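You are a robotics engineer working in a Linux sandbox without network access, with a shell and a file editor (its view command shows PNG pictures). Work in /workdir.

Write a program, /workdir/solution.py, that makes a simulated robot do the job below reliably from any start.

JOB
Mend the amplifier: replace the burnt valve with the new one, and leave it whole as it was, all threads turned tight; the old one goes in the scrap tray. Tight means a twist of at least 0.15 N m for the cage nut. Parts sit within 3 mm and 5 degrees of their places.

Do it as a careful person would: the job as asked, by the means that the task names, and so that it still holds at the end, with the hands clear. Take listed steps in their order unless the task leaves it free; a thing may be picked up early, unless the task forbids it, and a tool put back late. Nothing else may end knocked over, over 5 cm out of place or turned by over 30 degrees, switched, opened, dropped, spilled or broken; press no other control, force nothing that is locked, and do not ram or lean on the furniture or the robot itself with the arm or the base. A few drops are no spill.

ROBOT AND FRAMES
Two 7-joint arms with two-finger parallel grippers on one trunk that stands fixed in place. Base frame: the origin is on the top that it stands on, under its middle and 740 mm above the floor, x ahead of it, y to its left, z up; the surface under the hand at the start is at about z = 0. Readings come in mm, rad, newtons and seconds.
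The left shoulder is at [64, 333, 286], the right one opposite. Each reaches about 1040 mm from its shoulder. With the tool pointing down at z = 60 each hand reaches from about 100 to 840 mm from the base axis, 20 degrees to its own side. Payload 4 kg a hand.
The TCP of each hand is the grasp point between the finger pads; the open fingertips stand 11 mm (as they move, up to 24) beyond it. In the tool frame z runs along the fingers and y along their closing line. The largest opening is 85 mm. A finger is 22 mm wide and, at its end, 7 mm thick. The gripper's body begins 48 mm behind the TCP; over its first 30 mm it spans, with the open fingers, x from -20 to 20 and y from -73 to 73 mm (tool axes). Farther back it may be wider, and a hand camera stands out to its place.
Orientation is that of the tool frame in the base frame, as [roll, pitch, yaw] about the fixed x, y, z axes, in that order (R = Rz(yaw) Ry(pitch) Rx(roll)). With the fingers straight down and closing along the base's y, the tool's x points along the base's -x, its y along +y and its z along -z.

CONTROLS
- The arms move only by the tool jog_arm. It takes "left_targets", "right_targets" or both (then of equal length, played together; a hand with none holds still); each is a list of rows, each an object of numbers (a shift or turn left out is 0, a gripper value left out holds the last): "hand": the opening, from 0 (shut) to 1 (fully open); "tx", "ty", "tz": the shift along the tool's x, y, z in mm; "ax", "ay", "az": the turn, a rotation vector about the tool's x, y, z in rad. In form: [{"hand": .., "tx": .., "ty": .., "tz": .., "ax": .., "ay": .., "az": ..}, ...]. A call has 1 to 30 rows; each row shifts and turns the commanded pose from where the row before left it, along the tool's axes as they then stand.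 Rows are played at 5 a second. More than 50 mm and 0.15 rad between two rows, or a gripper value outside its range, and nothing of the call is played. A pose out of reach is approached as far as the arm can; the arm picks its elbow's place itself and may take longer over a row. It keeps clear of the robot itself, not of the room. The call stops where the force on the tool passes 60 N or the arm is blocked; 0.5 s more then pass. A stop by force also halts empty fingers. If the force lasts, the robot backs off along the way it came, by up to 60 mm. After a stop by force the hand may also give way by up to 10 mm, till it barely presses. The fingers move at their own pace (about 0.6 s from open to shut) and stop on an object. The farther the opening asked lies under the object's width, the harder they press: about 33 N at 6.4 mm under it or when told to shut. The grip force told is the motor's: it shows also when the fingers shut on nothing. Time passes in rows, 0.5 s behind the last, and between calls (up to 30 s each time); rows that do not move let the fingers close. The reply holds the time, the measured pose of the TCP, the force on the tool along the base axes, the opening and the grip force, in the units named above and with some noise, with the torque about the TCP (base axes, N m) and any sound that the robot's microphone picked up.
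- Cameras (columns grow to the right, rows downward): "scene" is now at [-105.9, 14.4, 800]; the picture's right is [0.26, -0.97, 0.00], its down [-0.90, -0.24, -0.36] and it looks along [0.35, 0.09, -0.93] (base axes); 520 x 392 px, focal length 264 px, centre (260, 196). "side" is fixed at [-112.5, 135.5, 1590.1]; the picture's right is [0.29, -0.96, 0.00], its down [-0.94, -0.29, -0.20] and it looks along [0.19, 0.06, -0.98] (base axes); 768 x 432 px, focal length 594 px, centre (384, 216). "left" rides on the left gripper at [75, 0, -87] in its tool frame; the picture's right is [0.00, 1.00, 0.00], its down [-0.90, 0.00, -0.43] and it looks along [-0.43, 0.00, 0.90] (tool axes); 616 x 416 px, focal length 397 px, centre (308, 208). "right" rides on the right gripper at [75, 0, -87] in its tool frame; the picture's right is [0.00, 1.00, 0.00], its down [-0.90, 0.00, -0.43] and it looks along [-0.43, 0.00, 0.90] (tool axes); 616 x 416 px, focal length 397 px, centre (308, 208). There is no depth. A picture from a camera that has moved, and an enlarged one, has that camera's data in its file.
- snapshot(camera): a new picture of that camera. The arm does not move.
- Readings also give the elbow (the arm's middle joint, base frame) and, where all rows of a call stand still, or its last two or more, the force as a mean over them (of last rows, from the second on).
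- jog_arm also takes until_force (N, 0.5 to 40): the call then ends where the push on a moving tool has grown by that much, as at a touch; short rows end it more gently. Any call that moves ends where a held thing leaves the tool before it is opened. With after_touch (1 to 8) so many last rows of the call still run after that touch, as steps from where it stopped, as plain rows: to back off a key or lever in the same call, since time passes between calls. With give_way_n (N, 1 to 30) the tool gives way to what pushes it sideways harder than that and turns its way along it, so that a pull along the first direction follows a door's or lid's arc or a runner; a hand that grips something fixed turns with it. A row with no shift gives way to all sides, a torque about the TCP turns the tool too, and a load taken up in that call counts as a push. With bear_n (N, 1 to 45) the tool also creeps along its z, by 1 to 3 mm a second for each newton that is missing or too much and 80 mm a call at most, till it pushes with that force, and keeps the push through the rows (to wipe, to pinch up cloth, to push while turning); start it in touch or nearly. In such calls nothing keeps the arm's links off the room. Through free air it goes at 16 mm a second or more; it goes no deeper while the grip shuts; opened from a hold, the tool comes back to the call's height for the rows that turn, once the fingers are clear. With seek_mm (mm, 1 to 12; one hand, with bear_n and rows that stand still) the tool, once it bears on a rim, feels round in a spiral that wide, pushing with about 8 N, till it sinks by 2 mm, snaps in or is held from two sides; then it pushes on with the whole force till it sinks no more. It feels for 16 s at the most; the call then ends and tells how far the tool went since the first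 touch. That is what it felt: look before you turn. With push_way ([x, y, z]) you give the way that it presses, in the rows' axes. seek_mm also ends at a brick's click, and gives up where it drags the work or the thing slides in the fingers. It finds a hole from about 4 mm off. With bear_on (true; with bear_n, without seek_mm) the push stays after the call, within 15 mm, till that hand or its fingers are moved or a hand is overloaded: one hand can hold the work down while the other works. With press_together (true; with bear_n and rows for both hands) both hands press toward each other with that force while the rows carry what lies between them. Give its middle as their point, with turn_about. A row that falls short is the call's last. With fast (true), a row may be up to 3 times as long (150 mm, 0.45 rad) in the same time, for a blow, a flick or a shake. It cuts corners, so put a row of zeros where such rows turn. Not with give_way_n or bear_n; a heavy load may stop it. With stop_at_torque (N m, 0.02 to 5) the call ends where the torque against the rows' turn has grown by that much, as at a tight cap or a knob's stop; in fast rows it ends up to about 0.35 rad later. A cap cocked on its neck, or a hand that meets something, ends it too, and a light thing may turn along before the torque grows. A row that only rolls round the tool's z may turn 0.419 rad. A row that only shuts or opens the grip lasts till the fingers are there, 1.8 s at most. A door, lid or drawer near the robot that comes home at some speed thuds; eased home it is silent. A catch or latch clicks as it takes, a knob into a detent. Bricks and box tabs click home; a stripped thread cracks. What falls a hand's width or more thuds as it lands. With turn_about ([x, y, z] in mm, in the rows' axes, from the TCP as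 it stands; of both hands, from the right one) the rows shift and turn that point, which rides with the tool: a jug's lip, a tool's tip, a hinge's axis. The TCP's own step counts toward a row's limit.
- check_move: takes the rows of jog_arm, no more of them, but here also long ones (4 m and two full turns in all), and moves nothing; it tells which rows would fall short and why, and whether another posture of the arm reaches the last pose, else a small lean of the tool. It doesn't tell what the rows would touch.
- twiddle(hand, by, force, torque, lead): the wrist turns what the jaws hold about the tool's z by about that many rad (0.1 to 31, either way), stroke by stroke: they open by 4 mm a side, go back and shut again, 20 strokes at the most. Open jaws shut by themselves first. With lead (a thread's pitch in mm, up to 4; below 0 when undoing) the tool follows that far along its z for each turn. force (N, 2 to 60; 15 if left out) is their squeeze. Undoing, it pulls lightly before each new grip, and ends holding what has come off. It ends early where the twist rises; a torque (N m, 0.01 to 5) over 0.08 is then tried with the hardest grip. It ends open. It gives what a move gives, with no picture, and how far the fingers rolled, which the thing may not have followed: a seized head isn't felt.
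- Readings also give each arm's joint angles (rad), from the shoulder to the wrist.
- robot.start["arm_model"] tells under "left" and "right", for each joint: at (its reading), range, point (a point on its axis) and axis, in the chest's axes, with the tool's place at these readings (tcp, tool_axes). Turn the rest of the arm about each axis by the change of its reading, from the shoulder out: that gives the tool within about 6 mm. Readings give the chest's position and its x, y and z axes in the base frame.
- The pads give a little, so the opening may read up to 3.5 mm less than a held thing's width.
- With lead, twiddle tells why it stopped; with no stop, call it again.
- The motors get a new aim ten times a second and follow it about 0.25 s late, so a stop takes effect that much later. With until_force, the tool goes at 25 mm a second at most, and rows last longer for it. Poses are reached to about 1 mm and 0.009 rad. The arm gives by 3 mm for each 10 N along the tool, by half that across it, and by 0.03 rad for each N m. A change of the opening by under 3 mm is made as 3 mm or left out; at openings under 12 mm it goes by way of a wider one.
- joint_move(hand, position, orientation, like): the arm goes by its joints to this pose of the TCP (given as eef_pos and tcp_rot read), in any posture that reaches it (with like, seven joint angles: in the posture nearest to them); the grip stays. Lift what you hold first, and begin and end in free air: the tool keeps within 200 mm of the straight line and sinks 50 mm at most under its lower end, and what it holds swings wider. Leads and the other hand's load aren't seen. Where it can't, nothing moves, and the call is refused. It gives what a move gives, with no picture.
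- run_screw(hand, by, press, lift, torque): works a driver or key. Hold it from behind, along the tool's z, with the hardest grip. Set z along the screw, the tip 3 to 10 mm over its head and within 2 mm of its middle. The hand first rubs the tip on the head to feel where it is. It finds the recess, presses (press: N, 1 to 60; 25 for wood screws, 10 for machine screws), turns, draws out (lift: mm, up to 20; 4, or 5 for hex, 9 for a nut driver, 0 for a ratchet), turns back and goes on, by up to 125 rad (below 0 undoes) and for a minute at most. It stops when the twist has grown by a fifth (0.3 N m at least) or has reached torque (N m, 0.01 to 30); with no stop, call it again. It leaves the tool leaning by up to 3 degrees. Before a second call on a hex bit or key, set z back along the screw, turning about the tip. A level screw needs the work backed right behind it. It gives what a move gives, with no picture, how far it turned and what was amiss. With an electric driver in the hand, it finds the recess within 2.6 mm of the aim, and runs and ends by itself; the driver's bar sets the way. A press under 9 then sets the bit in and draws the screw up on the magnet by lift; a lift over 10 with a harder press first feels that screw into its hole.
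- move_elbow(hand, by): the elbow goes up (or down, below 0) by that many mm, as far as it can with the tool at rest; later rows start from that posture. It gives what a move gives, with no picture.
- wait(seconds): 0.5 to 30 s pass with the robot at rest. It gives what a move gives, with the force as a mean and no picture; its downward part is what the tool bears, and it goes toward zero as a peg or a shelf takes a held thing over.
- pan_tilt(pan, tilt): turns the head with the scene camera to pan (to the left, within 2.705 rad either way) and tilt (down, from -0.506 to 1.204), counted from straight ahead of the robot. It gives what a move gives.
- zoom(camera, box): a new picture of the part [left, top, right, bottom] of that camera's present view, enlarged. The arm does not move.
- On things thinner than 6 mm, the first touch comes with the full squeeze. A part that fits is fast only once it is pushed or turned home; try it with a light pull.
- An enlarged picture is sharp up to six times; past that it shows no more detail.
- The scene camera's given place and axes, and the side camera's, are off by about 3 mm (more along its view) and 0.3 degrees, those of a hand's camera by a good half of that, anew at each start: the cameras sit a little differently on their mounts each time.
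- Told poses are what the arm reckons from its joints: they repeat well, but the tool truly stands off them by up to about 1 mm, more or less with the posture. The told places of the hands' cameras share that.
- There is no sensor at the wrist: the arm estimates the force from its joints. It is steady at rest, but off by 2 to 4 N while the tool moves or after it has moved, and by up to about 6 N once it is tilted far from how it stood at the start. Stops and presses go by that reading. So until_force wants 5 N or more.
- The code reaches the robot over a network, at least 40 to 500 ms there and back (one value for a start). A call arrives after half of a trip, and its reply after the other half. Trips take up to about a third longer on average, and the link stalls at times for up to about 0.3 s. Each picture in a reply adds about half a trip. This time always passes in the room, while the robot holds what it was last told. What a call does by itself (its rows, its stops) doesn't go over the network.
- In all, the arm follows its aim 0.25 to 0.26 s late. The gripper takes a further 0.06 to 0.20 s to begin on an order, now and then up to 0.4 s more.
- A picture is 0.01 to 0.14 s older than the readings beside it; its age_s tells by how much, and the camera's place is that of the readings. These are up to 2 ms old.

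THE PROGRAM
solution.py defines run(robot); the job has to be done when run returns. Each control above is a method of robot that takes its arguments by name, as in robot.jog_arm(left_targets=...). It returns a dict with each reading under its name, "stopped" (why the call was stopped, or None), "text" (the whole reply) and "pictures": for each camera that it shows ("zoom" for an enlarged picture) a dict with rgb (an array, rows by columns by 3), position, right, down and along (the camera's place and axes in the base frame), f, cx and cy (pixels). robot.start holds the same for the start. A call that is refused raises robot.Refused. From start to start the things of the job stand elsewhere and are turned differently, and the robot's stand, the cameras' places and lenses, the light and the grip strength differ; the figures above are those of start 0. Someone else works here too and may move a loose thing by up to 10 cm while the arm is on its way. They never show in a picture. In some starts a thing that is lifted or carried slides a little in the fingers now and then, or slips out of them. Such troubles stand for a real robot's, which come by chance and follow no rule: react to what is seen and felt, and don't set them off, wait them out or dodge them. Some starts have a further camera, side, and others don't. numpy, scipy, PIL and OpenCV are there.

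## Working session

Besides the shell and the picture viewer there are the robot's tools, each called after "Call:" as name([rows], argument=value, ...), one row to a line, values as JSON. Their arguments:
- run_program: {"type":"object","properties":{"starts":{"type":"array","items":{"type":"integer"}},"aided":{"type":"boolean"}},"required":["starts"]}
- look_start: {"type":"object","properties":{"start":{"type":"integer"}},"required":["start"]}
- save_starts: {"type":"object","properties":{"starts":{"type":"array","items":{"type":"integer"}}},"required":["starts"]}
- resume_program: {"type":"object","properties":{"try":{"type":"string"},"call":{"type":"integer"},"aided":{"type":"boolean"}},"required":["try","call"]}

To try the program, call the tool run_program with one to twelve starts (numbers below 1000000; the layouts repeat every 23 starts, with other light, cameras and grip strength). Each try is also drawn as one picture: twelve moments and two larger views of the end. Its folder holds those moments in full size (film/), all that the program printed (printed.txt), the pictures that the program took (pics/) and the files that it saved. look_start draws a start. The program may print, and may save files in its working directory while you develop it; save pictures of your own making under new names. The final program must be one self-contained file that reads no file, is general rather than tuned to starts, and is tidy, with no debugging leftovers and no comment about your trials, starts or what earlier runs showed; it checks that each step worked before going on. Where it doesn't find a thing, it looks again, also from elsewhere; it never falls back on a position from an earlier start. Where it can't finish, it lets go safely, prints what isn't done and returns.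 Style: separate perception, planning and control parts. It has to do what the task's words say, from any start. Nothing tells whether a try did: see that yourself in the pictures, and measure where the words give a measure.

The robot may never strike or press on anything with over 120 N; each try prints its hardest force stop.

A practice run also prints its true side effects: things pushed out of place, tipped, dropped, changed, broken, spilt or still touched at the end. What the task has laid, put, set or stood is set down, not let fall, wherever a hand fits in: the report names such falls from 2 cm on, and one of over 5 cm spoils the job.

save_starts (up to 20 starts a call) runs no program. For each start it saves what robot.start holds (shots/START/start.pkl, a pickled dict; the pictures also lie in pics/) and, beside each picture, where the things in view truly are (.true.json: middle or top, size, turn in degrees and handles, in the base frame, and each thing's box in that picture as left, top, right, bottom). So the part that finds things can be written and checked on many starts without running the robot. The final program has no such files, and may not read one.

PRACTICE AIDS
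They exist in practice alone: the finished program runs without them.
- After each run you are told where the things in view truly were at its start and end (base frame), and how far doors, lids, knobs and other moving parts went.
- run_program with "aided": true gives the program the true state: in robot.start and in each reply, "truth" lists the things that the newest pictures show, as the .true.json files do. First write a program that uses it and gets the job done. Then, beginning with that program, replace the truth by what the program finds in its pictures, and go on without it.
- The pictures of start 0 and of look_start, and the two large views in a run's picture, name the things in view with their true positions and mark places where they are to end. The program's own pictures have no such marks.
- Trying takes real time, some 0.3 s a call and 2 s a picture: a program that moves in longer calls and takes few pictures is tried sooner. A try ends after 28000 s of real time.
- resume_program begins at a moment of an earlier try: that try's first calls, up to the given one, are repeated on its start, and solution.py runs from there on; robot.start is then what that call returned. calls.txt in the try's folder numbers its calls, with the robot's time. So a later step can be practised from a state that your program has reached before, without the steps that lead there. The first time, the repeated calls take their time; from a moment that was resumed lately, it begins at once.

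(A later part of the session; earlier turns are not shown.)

```bash
cd /workdir && cat dev/src/b_perception.py
```

```text
# ======================================================================================================
# Perception
# ======================================================================================================

# Support is the share of a shape's edge samples that the picture confirms, and merit their number less the rest's.
Fit = namedtuple("Fit", "pose support merit")

TABLE_GREEN = np.array([112, 142, 105])
MAP_PITCH = 5.0
MAP_POINTS = np.stack(np.meshgrid(np.arange(-50, 700, MAP_PITCH), np.arange(-600, 450, MAP_PITCH),
                                  indexing="ij"), -1)


class View:
    """A picture with its camera; `mount` corrects the told place and axes of the camera."""

    def __init__(self, picture, mount=np.zeros(6)):
        axes = np.array([picture[key] for key in ("right", "down", "along")], float)
        self.picture = picture
        self.eye = np.asarray(picture["position"], float) + mount[:3] @ axes
        self.axes = Rotation.from_rotvec(mount[3:]).as_matrix() @ axes
        self.focal = picture["f"]
        self.centre = np.array([picture["cx"], picture["cy"]]) - 0.5
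        self.size = np.array(picture["rgb"].shape[1::-1])

    @cached_property
    def image(self):
        """The picture, smoothed, with its exposure and colour cast evened out by the table's green."""
        image = cv2.GaussianBlur(self.picture["rgb"].astype(np.float32), (0, 0), 0.7)
        table = image[is_table(image)]
        return image * np.float32(TABLE_GREEN / np.percentile(table, 70, axis=0)) if len(table) > 5000 else image

    @cached_property
    def edge_field(self):
        """Per pixel, the edge's doubled direction as a complex number whose size saturates at one."""
        smooth = cv2.GaussianBlur(self.image, (0, 0), 1.0)
        slope = (cv2.Sobel(smooth, cv2.CV_32F, 1, 0) + 1j * cv2.Sobel(smooth, cv2.CV_32F, 0, 1)) / 8
        return np.pad((slope ** 2).sum(-1) / ((np.abs(slope) ** 2).sum(-1) + 36), 1)

    def project(self, points):
        local = (points - self.eye) @ self.axes.T
        return self.centre + self.focal * local[..., :2] / np.maximum(local[..., 2:], 1.0)

    def shows(self, pixels):
        return ((pixels >= 2) & (pixels <= self.size - 3)).all(-1)

    def sample(self, pixels):
        places = np.float32(pixels).reshape(-1, pixels.shape[-2], 2)
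        return cv2.remap(self.image, places, None, cv2.INTER_LINEAR).reshape(*pixels.shape[:-1], 3)

    def colours(self, xy, z):
        """The colours seen at these points of a level plane."""
        return self.sample(self.project(np.insert(np.asarray(xy, float), 2, z, axis=-1)))

    def meets(self, pixel, z):
        """The point at height z that is seen at a pixel."""
        ray = np.append((pixel - self.centre) / self.focal, 1) @ self.axes
        return self.eye + ray * (z - self.eye[2]) / ray[2]

    def mm_per_pixel(self, pose):
        return float((pose[:3] - self.eye) @ self.axes[2]) / self.focal


def grid(radius, step):
    """Level shifts that fill a disc."""
    ticks = step * np.arange(-np.ceil(radius / step), np.ceil(radius / step) + 1)
    shifts = np.stack([*np.meshgrid(ticks, ticks), np.zeros((len(ticks), len(ticks)))], -1).reshape(-1, 3)
    return shifts[np.linalg.norm(shifts, axis=1) <= radius + step / 2]


def visible_edges(view, shape, pose):
    return np.vstack(shape((view.eye - pose[:3]) @ about_z(pose[3])))


def trace(view, edges, pose, shifts=np.zeros(3)):
    """Where the edge samples fall in the picture, and their normals there."""
    turn = about_z(pose[3]).T
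    points = edges[:, :3] @ turn + pose[:3] + shifts
    pixels = view.project(points)
    along = view.project(points + edges[:, 3:] @ turn) - pixels
    along /= np.linalg.norm(along, axis=-1, keepdims=True) + 1e-9
    return pixels, along[..., ::-1] * [1, -1]


def edge_scores(view, shape, pose, shifts):
    pixels, normals = trace(view, visible_edges(view, shape, pose), pose, shifts[:, None])
    cells = np.clip(np.rint(pixels) + 1, 0, view.size + 1).astype(int)
    facing = (normals[..., 0] - 1j * normals[..., 1]) ** 2
    return (view.edge_field[cells[..., 1], cells[..., 0]] * facing).real.mean(1)


def candidates(view, shape, guess, shifts, turns=(0,), count=1):
    """The best few distinct poses among the shifts and turns of a guess."""
    scores = np.array([edge_scores(view, shape, guess + [0, 0, 0, turn], shifts) for turn in turns])
    for _ in range(count):
        turn, shift = np.unravel_index(scores.argmax(), scores.shape)
        if scores[turn, shift] > -1:
            yield guess + np.append(shifts[shift], turns[turn])
        scores[:, np.linalg.norm(shifts - shifts[shift], axis=1) < 12] = -1


def edge_offsets(view, pixels, normals, reach):
    """For each sample, the way along its normal to the likeliest edge (NaN where there is none)."""
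    ticks = np.arange(-reach - 1, reach + 1.1, 0.5)
    across = pixels[:, None] + ticks[:, None] * normals[:, None]
    beside = normals[:, None, ::-1] * [1, -1]
    profile = sum(view.sample(across + side * beside) for side in (-1, 0, 1)) / 3
    slope = np.linalg.norm(profile[:, 2:] - profile[:, :-2], axis=-1)
    before, middle, after = slope[:, :-2], slope[:, 1:-1], slope[:, 2:]
    peaks = (middle >= before) & (middle > after) & (middle > 6)
    merit = peaks * np.sqrt(middle) * np.exp(-(ticks[2:-2] / reach) ** 2)
    best = np.arange(len(pixels)), merit.argmax(1)
    bend = np.minimum(before[best] - 2 * middle[best] + after[best], -1e-6)
    offsets = ticks[2:-2][best[1]] + 0.25 * (before[best] - after[best]) / bend
    return np.where((merit[best] > 0) & view.shows(pixels), offsets, np.nan)


def refine(view, shape, start, spread):
    """Fit a shape to the picture's edges; `spread` tells how far each number of the pose may stray."""
    pose = np.array(start, float)
    stiffness = 1 / np.maximum(spread, 1e-3) ** 2
    for reach in (4, 3, 2, 2):
        edges = visible_edges(view, shape, pose)
        pixels, normals = trace(view, edges, pose)
        offsets = edge_offsets(view, pixels, normals, reach)
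        seen = np.isfinite(offsets)
        slopes = np.stack([10 * ((trace(view, edges, pose + nudge)[0] - pixels) * normals).sum(1)
                           for nudge in 0.1 * np.eye(4)], 1)[seen]
        misses = offsets[seen]
        for _ in range(5):
            weighted = slopes.T / (1 + (3 * misses / reach) ** 2)
            change = np.linalg.solve(weighted @ slopes + np.diag(stiffness),
                                     weighted @ offsets[seen] + stiffness * (start - pose))
            misses = offsets[seen] - slopes @ change
        pose += change
    shown, confirmed = max(view.shows(pixels).sum(), 0.7 * len(pixels)), np.sum(np.abs(misses) < 1.2)
    return Fit(pose, confirmed / shown, 2 * confirmed - shown)


def locate(view, shape, guess, radius, swing=0.0):
    """The best fit within `radius` and `swing` of a guess."""
    step = max(2 * view.mm_per_pixel(guess) * (1.5 if swing > 30 else 1), 0.5)
    extent = np.linalg.norm(visible_edges(view, shape, guess)[:, :2], axis=1).max()
    turn_step = np.degrees(1.5 * step / extent)
    turns = turn_step * np.arange(-np.ceil(swing / turn_step), np.ceil(swing / turn_step) + 1)
    fits = [refine(view, shape, pose, [3, 3, 0, 3 if swing else 0])
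            for pose in candidates(view, shape, guess, grid(radius, step), turns, 1 + int(radius // 30))]
    return max(fits, key=lambda fit: fit.support)


def locate_height(view, shape, guess, below, above):
    """The fit of a shape whose place is known but for its height."""
    shifts = np.arange(-below, above + 0.1, 0.5)[:, None] * [0, 0, 1]
    return refine(view, shape, next(candidates(view, shape, guess, shifts)), [0.1, 0.1, 3, 0.2])


def recognise(view, kind, guess, radius):
    """The best fit of a part that may have fallen over, and its lean."""
    if not kind.round:
        return locate(view, kind.shape, guess, radius, 90), 0
    options = []
    for lean, shape in POSTURES[kind].items():
        foot = guess[2] if kind is not VALVE else 0 if lean else IN_STAND
        options += [(locate(view, shape, np.array([*guess[:2], foot, yaw]), radius, 90 * (lean == 90)), lean)
                    for yaw in ((0, 180) if lean == 90 else (0,))]
    return max(options, key=lambda option: option[0].merit)


def small_things(view, size):
    """The pixels at which something about `size` pixels across stands out, the plainest first."""
    image = np.uint8(np.minimum(view.image, 255))
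    contrast = cv2.GaussianBlur(view.image - cv2.medianBlur(image, 1 + 2 * int(1.5 * size)), (0, 0), size / 4)
    contrast = np.linalg.norm(contrast, axis=-1)
    peaks = np.argwhere((contrast == ndimage.maximum_filter(contrast, int(size))) & (contrast > 18))
    return sorted(peaks[:, ::-1], key=lambda pixel: -contrast[pixel[1], pixel[0]])


def hues(colours):
    """Logarithms of red over green and of green over blue."""
    logs = np.log(colours + 10)
    return logs[..., 0] - logs[..., 1], logs[..., 1] - logs[..., 2]


def is_table(colours):
    red, yellow = hues(colours)
    return (red < -0.02) & (yellow - red > 0.2)


def is_orange(colours):
    red, yellow = hues(colours)
    return (red > 0.2) & (yellow > 0.4) & (red + yellow > 0.9) & (colours[..., 0] > 110)


def is_wood(colours):
    red, yellow = hues(colours)
    return (red > 0.05) & (red < 0.4) & (red + yellow > 0.33) & (yellow < 0.65) & (colours.mean(-1) > 90)


def is_dark(colours):
    return (colours[..., 1] < 75) & ~is_table(colours) & ~is_orange(colours)


def free_table(view):
    """Map of the bare table top."""
    return ndimage.binary_opening(is_table(view.colours(MAP_POINTS, 0)), iterations=2)


def find_by_colour(view, kind, has_colour, z, swing):
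    """Look all over the table for a big thing that shows this colour at height z."""
    free = free_table(view)
    if not free.any():
        return None
    corners = cv2.convexHull(np.argwhere(free)[:, ::-1].astype(np.int32))
    table = cv2.fillConvexPoly(np.zeros(free.shape, np.uint8), corners, 1) > 0
    matches = has_colour(view.colours(MAP_POINTS, z)) & table & (MAP_POINTS[..., 0] > -20)
    share = ndimage.uniform_filter(matches.astype(float), int(kind.size[1] / MAP_PITCH))
    fits = []
    while len(fits) < 4 and share.max() > 0.25:
        centre = MAP_POINTS[np.unravel_index(share.argmax(), share.shape)]
        fits.append(locate(view, kind.shape, np.array([*centre, 0, 90]), 0.35 * kind.size[0], swing))
        share[np.linalg.norm(MAP_POINTS - centre, axis=-1) < kind.size[1]] = 0
    best = max(fits, key=lambda fit: fit.support, default=None)
    return best.pose if best and best.support >= 0.7 else None


def find_burnt_side(view, amplifier):
    """The offset of the burnt valve's socket. Its top is an even milky white; a sound one's mirrors."""
    evenness = {}
    for side in (-SOCKET, SOCKET):
        centre = shifted(amplifier, side, z=VALVE.home + 75.5)[:3]
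        spots = view.project(centre) + grid(11, 1)[:, :2] / view.mm_per_pixel(centre)
        brightness = np.log(view.sample(spots).mean(-1) + 10)
        evenness[side] = np.percentile(brightness, 15) - brightness.std()
    burnt, sound = sorted(evenness, key=evenness.get, reverse=True)
    return burnt if evenness[burnt] - evenness[sound] > 0.1 else None


def tray_floor(view, tray):
    """The colours on the tray's floor."""
    spots = np.stack(np.meshgrid(np.arange(-64, 65, 4), np.arange(-44, 45, 4)), -1).reshape(-1, 2)
    return view.colours(tray[:2] + spots @ about_z(tray[3])[:2, :2].T, 15)


def calibrate(sightings, places):
    """The hand camera's mount and the nuts' places, from sightings (picture, nut's index, pixel)."""
    def misfit(guess):
        mount, nuts = guess[:6], np.column_stack([guess[7:].reshape(-1, 2), np.full(len(places), guess[6])])
        misses = [View(picture, mount).project(nuts[index] + [0, 0, NUT.home + 15]) - pixel
                  for picture, index, pixel in sightings]
        return np.concatenate([np.ravel(misses) / 0.4, guess[:7] / scale[:7]])

    scale = np.concatenate([[1.7, 1.7, 3.5, 0.003, 0.003, 0.003, 0.5], np.ones(2 * len(places))])
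    best = least_squares(misfit, np.append(np.zeros(7), places), x_scale=scale, loss="soft_l1", f_scale=2).x
    return best[:6], best[7:].reshape(-1, 2)
```

```bash
cd /workdir && cat dev/src/c_planning.py
```

```text
# ======================================================================================================
# Planning
# ======================================================================================================

RIGHT_SHOULDER = np.array([64.0, -333.0, 286.0])
LEFT_SHOULDER = np.array([64.0, 333.0, 286.0])
WRIST = 310.0               # from the TCP back to the wrist joint
FINGERTIP = 24.0            # how far the nearly shut fingers reach beyond the TCP
CRUISE = 250.0              # at this height the fingertips pass over everything
SHELF_X, SHELF_Z = 340.0, 315.0     # farther out than this, the TCP stays that low: a shelf hangs there
STROKE = 3.2                # rad that the hand turns a nut with one grip
LEAST_TILT, GREATEST_TILT = -35, 55     # beyond these, the camera or the wrist would touch the table

Box = namedtuple("Box", "pose size")

# A way to pick a thing up. Set down with the hand at `tilt_after`, the thing has the lean `lean_after`.
Grasp = namedtuple("Grasp", "yaw tilt width tilt_after lean_after merit")

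SURROUNDINGS = [Box(np.zeros(4), (110, 110, 800)),                              # the trunk
                Box(RIGHT_SHOULDER[[0, 1, 2, 2]] * [1, 1, 0, 0], (85, 85, 340)),   # the right arm's foot
                Box(np.array([725.0, 0, 0, 0]), (200, 2000, 800))]              # the wall


def attitude(yaw, tilt=0.0, roll=0.0):
    """Tool axes: fingers down, the camera toward `yaw`, the fingers then tipped that way by `tilt`."""
    cos, sin = heading(tilt)
    return about_z(yaw) @ [[cos, 0, sin], [0, -1, 0], [sin, 0, -cos]] @ about_z(roll)


def within_reach(tcp, angles):
    wrist = tcp - WRIST * attitude(*angles)[:, 2]
    return 249 < np.linalg.norm(wrist - RIGHT_SHOULDER) < 700


def greatest_yaw(place):
    """How far the camera may swing round a place before it nears the left shoulder."""
    return bearing(LEFT_SHOULDER[:2] - place[:2]) - 42 if apart(LEFT_SHOULDER, place) < 210 else 175.0


def stroke_range(place):
    return greatest_yaw(place) - np.degrees(STROKE), greatest_yaw(place)


def home_pose(amplifier, kind, offset):
    return shifted(amplifier, offset, z=kind.home)


def working_yaw(kind, home, tilt=0.0):
    """The hand's yaw at a part's place in the amplifier. A tilted hand turns its camera off the studs."""
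    if tilt:
        return home[3] - 35
    return min(home[3], greatest_yaw(home)) if kind in (NUT, CAP) else home[3]


def amplifier_boxes(amplifier, closed):
    """The deck, the transformers, the studs, and the cage or what stands under it."""
    inside = [(226, 68, 176), (69, 9, 200)] if closed else [(152, 34, 165)]
    return ([Box(shifted(amplifier, y=-43), (260, 184, 55)), Box(shifted(amplifier, y=-97), (228, 66, 122))]
            + [Box(shifted(amplifier, offset), (6, 6, 191)) for offset in (-STUD, STUD)]
            + [Box(amplifier, size) for size in inside])


def boxes_of(thing):
    length, width, height = thing.kind.size
    if thing.kind is TRAY:
        return ([Box(shifted(thing.pose, x=side * (length / 2 - 2)), (4, width, height)) for side in (-1, 1)]
                + [Box(shifted(thing.pose, y=side * (width / 2 - 2)), (length, 4, height)) for side in (-1, 1)])
    return [Box(thing.pose, thing.kind.size)]


def top_of(box):
    return box.pose[2] + box.size[2]


def distance_to(box, points):
    """From points to a box that stands on the table."""
    local = (points - [*box.pose[:2], 0]) @ about_z(box.pose[3])
    limits = [box.size[0] / 2, box.size[1] / 2, top_of(box)]
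    return np.linalg.norm(np.maximum(np.abs(local) - limits, 0), axis=-1)


def level_gap(box, places, kind):
    """The level gap between a box and a part at these places, its length lying along y."""
    length, width, _ = kind.size
    spine = [np.insert(places + [0, y], 2, 0, axis=-1) for y in np.linspace(-0.5, 0.5, 7) * (length - width)]
    return distance_to(box, np.array(spine)).min(0) - width / 2


def resting_places(view, pixel, boxes):
    """Where a small thing seen at a pixel may lie: on the table, or on top of a broad box."""
    places = []
    for z in {0} | {top_of(box) for box in boxes if min(box.size[:2]) > 30}:
        place = view.meets(pixel, z + 10) * [1, 1, 0]
        below = max([0] + [top_of(box) for box in boxes if distance_to(box, place) == 0])
        if below == z:
            places.append(np.array([*place[:2], z, 0]))
    return places


def clearance(tcp, angles, opening, boxes):
    """The least gap between the hand, taken as a set of balls, and the boxes."""
    fingers = [(x, side * (opening / 2 + y), z, radius) for side in (-1, 1) for x in (-6, 6)
               for y, z, radius in ((3, 19, 5), (4, 6, 6), (7, -12, 10))]
    knuckles = [(0, y, -58, 22) for y in (-48, 0, 48)]
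    body = [(0, 0, -110, 40), (72, 0, -105, 32)] + [(0, 0, -z, 46) for z in np.arange(150, WRIST + 1, 40)]
    balls = np.array(fingers + knuckles + body)
    centres = tcp + balls[:, :3] @ attitude(*angles).T
    return min((distance_to(box, centres) - balls[:, 3]).min() for box in boxes)


def grasp_point(thing, yaw, tilt):
    """The TCP's place. On a low thing, the fingertips' lower corner stays just off the ground."""
    if not thing.lean and (not tilt or thing.kind is VALVE):
        return thing.pose[:3] + [0, 0, thing.kind.grip]
    sine = heading(tilt)[1]
    tip = thing.pose[:3] + [*6 * sine * heading(yaw), 1.5 + 11 * abs(sine)]
    return tip - FINGERTIP * attitude(yaw, tilt)[:, 2]


def grasp_opening(thing, width):
    return width + 12 if thing.lean or thing.pose[2] > 20 else thing.kind.opening


def grasp_choices(thing):
    """Yaws and tilts of the hand, each with the thing's lean along that yaw (None if held by its ends)."""
    kind, yaw = thing.kind, thing.pose[3]
    tilts = (0, 20, 35, GREATEST_TILT, -20, LEAST_TILT)
    if not kind.round:
        return [(yaw + turn, 0, 0) for turn in (0, 180)]
    if thing.lean == 90:
        ways = [(180, 90), (0, -90)] + [(90, None), (270, None)] * (kind is not VALVE)
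        return [(yaw + turn, tilt, lean) for turn, lean in ways for tilt in tilts]
    if kind is VALVE:
        return [(yaw, tilt, 0) for yaw in range(0, 166, 15) for tilt in (0, -6, -12, -18, -24)]
    return [(yaw, tilt, thing.lean * (1 if tilt > 0 else -1)) for yaw in range(0, 360, 15) for tilt in tilts]


def grasps(thing, boxes):
    """The ways to pick a loose thing up, the best first: clear of its neighbours, and setting it upright."""
    kind, found = thing.kind, []
    middle_yaw = bearing(thing.pose[:2] - RIGHT_SHOULDER[:2]) + 90
    for yaw, tilt, lean in grasp_choices(thing):
        yaw, width = nearest_angle(yaw, middle_yaw, 360), kind.size[2] if lean is None else kind.width
        tcp = grasp_point(thing, yaw, tilt)
        gap = clearance(tcp, (yaw, tilt), grasp_opening(thing, width), boxes)
        if gap < -2 or abs(yaw - middle_yaw) > 160 or not within_reach(tcp, (yaw, tilt)):
            continue
        afterwards = [(0, 90)] if lean is None else [(tilt - lean + after, abs(after))
                                                      for after in (0, 90, -90, 180, -180)]
        tilt_after, lean_after = next((tilt_after, lean_after) for tilt_after, lean_after in afterwards
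                                      if LEAST_TILT <= tilt_after <= GREATEST_TILT
                                      and (kind is not VALVE or lean_after or tilt_after <= 0))
        merit = min(gap, 12) - 0.03 * abs(yaw - 90) - 0.1 * abs(tilt_after) - 8 * bool(tilt) - lean_after / 5
        found.append(Grasp(yaw, tilt, width, tilt_after, lean_after, merit))
    return sorted(found, key=lambda grasp: -grasp.merit)


def placings(thing, grasp, boxes):
    """Yaws at which the hand can set a thing down at its spot for a better grasp, each with the thing then."""
    lean = grasp.tilt_after - grasp.tilt
    rated = []
    for yaw in range(0, 181, 15):
        turn = nearest_angle(thing.pose[3] - grasp.yaw, 0, 360) if thing.lean == 90 else 180 * (lean < 0)
        after = replace(thing, pose=np.array([*thing.spot[:3], yaw + turn]), lean=grasp.lean_after)
        tcp, angles = grasp_point(after, yaw, grasp.tilt_after), (yaw, grasp.tilt_after)
        gap, sequels = clearance(tcp, angles, grasp.width + 12, boxes), grasps(after, boxes)
        if gap > 0 and sequels and within_reach(tcp, angles):
            rated.append((min(gap, 20) + sequels[0].merit - 0.03 * abs(yaw - 90), yaw, after))
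    return [entry[1:] for entry in sorted(rated, key=lambda entry: -entry[0])]


def parking_pose(kind, free, boxes):
    """A place on the bare table, handy for the right arm, with room for the part and for the hand."""
    wish = {CAGE: (485, -30), CLAMP: (400, -330)}.get(kind, (430, -220))
    length, width, height = kind.size
    room = MAP_PITCH * ndimage.distance_transform_edt(np.pad(free, 1))[1:-1, 1:-1]
    room = ndimage.minimum_filter1d(room, 1 + int((length - width) / MAP_PITCH), axis=1) - width / 2
    lack = np.maximum(55 - room, 0)
    for box in boxes:
        gap = level_gap(box, MAP_POINTS, kind)
        lack += np.maximum((90 if max(height, box.size[2]) > 60 else 42) - gap, 0)
        room = np.minimum(room, gap)
    reach = np.linalg.norm(MAP_POINTS - RIGHT_SHOULDER[:2], axis=-1)
    usable = (room > 18) & (reach > 270) & (reach < 600) & (MAP_POINTS[..., 0] <= 525)
    if not usable.any():
        raise Unfinished(f"there is no room on the table for the {kind.name}")
    cost = np.where(usable, np.linalg.norm(MAP_POINTS - wish, axis=-1) + 8 * lack, np.inf)
    return np.array([*MAP_POINTS[np.unravel_index(cost.argmin(), cost.shape)], 0, 90])


def route(start, goal, height):
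    """Positions from start to goal by way of a height, which is given up under the shelf."""
    def raised(point):
        return [*point[:2], height if point[0] <= SHELF_X else min(height, SHELF_Z)]

    points = [raised(start), raised(goal), list(goal)]
    outer = max(start, goal, key=lambda point: point[0])
    if height > SHELF_Z and outer[0] > SHELF_X:
        points.insert(1, [SHELF_X, outer[1], height])
    return points


def low_route(start, goal, kind, hang, boxes):
    """Positions from start to goal on which a part, its foot `hang` under the TCP, just clears the boxes."""
    places = np.linspace(start[:2], goal[:2], 2 + int(apart(start, goal) / 18))
    foot = np.full(len(places), 40.0)
    for box in boxes:
        under_part = level_gap(box, places, kind) < (30 if kind.round else 45)
        under_hand = distance_to(box, np.insert(places, 2, 0, axis=1)) < 130
        foot = np.max([foot, under_part * (top_of(box) + 14), under_hand * (top_of(box) - hang - 25)], axis=0)
    heights = ndimage.maximum_filter1d(foot + hang, 3)
    return np.column_stack([places, np.where(places[:, 0] > SHELF_X, np.minimum(heights, SHELF_Z), heights)])


def search_stations(place):
    """Poses of the hand from which to look for a thing, the nearest to its last known place first."""
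    x, y = np.clip(place[:2], [150, -400], [500, 230])
    x = max(x, 280) if y < -200 else x
    stations = [(280, -380), (470, -330), (190, -150), (470, -110), (190, 50), (450, 110), (200, 250)]
    return ([[x, y + 25, 290, 90], [min(x + 25, 480), y, 290, 20]]
            + [[*station, 300, 90] for station in sorted(stations, key=lambda station: apart(station, place))]
            + [[x, y, 290, min(170, greatest_yaw(np.array([x, y])))]])


def tray_path(spot, yaw):
    """Waypoints that bring a held valve over a spot in the tray, and nearly lay it down there."""
    stages = ((70, 240, 25, 0), (45, 200, 55, 15), (18, 95, 55, 15), (18, 42, 55, 15))
    return np.array([[*(spot - back * heading(yaw)), z, yaw, tilt, roll] for back, z, tilt, roll in stages])


def tray_paths(tray, boxes):
    """The ways in which the hand can lay the valve in the tray, the best first."""
    rated = []
    for yaw in range(100, 226, 5):
        for along in (0, -12, 12, -24, 24):
            path = tray_path(shifted(tray, along)[:2], yaw)
            tcp, angles = path[-1, :3] + [0, 0, 8], path[-1, 3:]
            gap = clearance(tcp, angles, VALVE.opening, boxes)
            if within_reach(tcp, angles) and gap > -5 and abs(along) + 45 * abs(heading(yaw - tray[3])[0]) < 56:
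                rated.append((min(gap, 25) - 0.1 * abs(yaw - 160) - 0.15 * abs(along), path))
    return [path for _, path in sorted(rated, key=lambda entry: -entry[0])]


def probing_offsets(pitch):
    """Where to try for a hole: twice at its reckoned place, then on two rings round that."""
    rings = [pitch * heading(np.arange(0, 360, 60)), 2 * pitch * heading(np.arange(0, 360, 30))]
    return np.vstack([np.zeros((2, 2))] + rings)
```

```bash
cd /workdir && cat dev/src/d_arm.py
```

```text
# ======================================================================================================
# Control: the arm
# ======================================================================================================

FULL_OPENING = 85.0
FINGERTIP = 24.0    # how far the nearly shut fingers reach beyond the TCP
GIVE = 0.3      # mm per N along the tool


class Arm:
    """One arm. A waypoint is (x, y, z), then optionally yaw, tilt and roll as in `attitude`.

    The robot's rows are steps from the commanded pose, so that pose is tracked here as the aim.
    """

    def __init__(self, robot, side):
        self.robot, self.side, self.reply = robot, side, robot.start
        self.sounds = []
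        self.held_width = None
        self.angles = np.array([50.0, 0.0, 0.0])
        self.reset_aim()

    def reading(self, name):
        return np.array(self.reply[f"{self.side}_{name}"], float)

    @property
    def position(self):
        return self.reading("eef_pos")

    @property
    def axes(self):
        return Rotation.from_euler("xyz", self.reading("tcp_rot")).as_matrix()

    @property
    def yaw(self):
        return nearest_angle(bearing(self.axes[:, 0]), self.angles[0], 360)

    @property
    def push(self):
        """The upward force on the tool."""
        return self.reading("ft_force")[2]

    @property
    def width(self):
        return float(self.reading("gripper_width"))

    def reset_aim(self):
        self.aim, self.aim_axes = self.position, self.axes
        if not self.angles[2]:
            self.angles[0] = self.yaw

    def call(self, control, **arguments):
        self.reply = getattr(self.robot, control)(**arguments)
        self.sounds += [line for line in self.reply["text"].splitlines() if line.startswith("heard")]
        return self.reply["stopped"]

    def heard(self, sound):
        return any(sound in line for line in self.sounds)

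    def jog(self, rows, **options):
        """Play rows. Returns whether the touch or twist asked for in the options ended them."""
        stopped = self.call("jog_arm", **{f"{self.side}_targets": rows}, **options)
        fell_short = "out of reach" in self.reply["text"]
        as_asked = bool(stopped) and "asked" in stopped
        if as_asked and "until_force" in options:
            self.aim[2] = self.position[2]
        elif stopped or fell_short:
            self.reset_aim()
        if stopped and not as_asked:
            self.call("wait", seconds=0.6)
        if self.held_width and self.width < self.held_width / 2:
            self.held_width = None
            raise Dropped
        if fell_short or (stopped and not as_asked):
            raise Unfinished(f"the {self.side} arm did not get through: {stopped or 'out of reach'}")
        return as_asked

    def rows(self, waypoints, step):
        """The rows along straight lines through the waypoints, and the aim and angles where they end."""
        rows, aim, aim_axes, angles = [], self.aim, self.aim_axes, self.angles
        for waypoint in waypoints:
            start, run = aim, waypoint[:3] - aim
            swing = np.append(waypoint[3:], angles[len(waypoint) - 3:]) - angles
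            leftover = Rotation.from_matrix(attitude(*angles).T @ aim_axes).as_rotvec()
            turning = np.abs(swing).sum() + np.degrees(np.linalg.norm(leftover))
            count = int(max(1, np.ceil(np.linalg.norm(run) / step), np.ceil(turning / 8)))
            for share in np.arange(1, count + 1) / count:
                axes = attitude(*(angles + share * swing)) @ Rotation.from_rotvec((1 - share) * leftover).as_matrix()
                shift = np.round(aim_axes.T @ (start + share * run - aim), 1)
                turn = np.round(Rotation.from_matrix(aim_axes.T @ axes).as_rotvec(), 3)
                rows.append(dict(zip(("tx", "ty", "tz", "ax", "ay", "az"), [*shift.tolist(), *turn.tolist()])))
                aim, aim_axes = aim + aim_axes @ shift, aim_axes @ Rotation.from_rotvec(turn).as_matrix()
            angles = angles + swing
        return rows, (aim, aim_axes, angles)

    def can_follow(self, waypoints):
        rows, _ = self.rows(waypoints, 48)
        reply = self.robot.check_move(**{f"{self.side}_targets": rows[:30]})
        return not reply.get(f"{self.side} hand would fall short")

    def move(self, *waypoints, step=45.0, opening=None):
        """Go through the waypoints and come to rest."""
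        rows, end = self.rows(waypoints, step)
        if opening is not None:
            rows[0]["hand"] = opening / FULL_OPENING
        rows += [{"tz": 0.0}] * 2
        self.aim, self.aim_axes, self.angles = end
        for first in range(0, len(rows), 30):
            self.jog(rows[first:first + 30])

    def rise(self, by, step=45.0):
        self.move(self.aim + [0, 0, by], step=step)

    def feel(self, z, force=6.0, step=3.0):
        """Go up or down until the TCP is at height z or meets something. Returns whether it met something."""
        rows, end = self.rows([self.aim + [0, 0, z - self.position[2]]], step)
        self.aim, self.aim_axes, self.angles = end
        return any(self.jog(rows[first:first + 30], until_force=force) for first in range(0, len(rows), 30))

    def travel(self, goal, angles, height=CRUISE, opening=None):
        """From free air to a goal, by way of a height at which nothing is in the way."""
        self.aim = self.position
        if apart(self.aim, goal) < 15 and abs(angles[0] - self.angles[0]) < 20:
            height = max(self.aim[2], goal[2])
        up, *across = route(self.aim, goal, max(height, goal[2]))
        angles = np.append(angles, np.zeros(3 - len(angles)))
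        self.move(up, *[[*point, *angles] for point in across], opening=opening)

    def settle(self, goal, yaw=None):
        """Go to a place close by, correcting by the readings."""
        for _ in range(3):
            miss, turn = goal - self.position, 0.0 if yaw is None else yaw - self.yaw
            if np.hypot(*miss[:2]) < 0.55 and abs(miss[2]) < 1 and abs(turn) < 0.2:
                return
            miss *= 1 if np.linalg.norm(miss) > 2 else 0.7
            self.move([*(self.aim + miss), self.angles[0] + turn], step=20)

    def grip(self, opening):
        if opening:
            self.held_width = None
        self.jog([{"hand": opening / FULL_OPENING}])

    def stroke(self, way, opening, sink=0.0, **options):
        """Roll the hand by one stroke, clockwise from above if `way` is 1, with the fingers at an opening."""
        sinks = np.diff(np.round(np.linspace(0, sink, 9), 1))
        rows = [{"az": way * STROKE / 8, "tz": float(part)} for part in sinks]
        self.aim = self.aim + sink * self.aim_axes[:, 2]
        self.aim_axes = self.aim_axes @ about_z(np.degrees(way * STROKE))
        self.angles[0] -= np.degrees(way * STROKE) / 2
        twisted = self.jog([{"hand": opening / FULL_OPENING}] + rows, **options)
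        self.angles[0] -= 0 if twisted else np.degrees(way * STROKE) / 2
        return twisted

    def tighten(self, torque):
        """Turn what is between the fingers a little further. Returns whether the torque was reached."""
        stopped = self.call("twiddle", hand=self.side, by=16, lead=1, torque=torque)
        self.reset_aim()
        return bool(stopped) and "torque asked" in stopped

    def unload(self):
        for _ in range(4):
            if self.push > 4:
                self.rise(0.9 * GIVE * self.push, step=2)

    def raise_elbow(self):
        self.call("move_elbow", hand=self.side, by=300)
```

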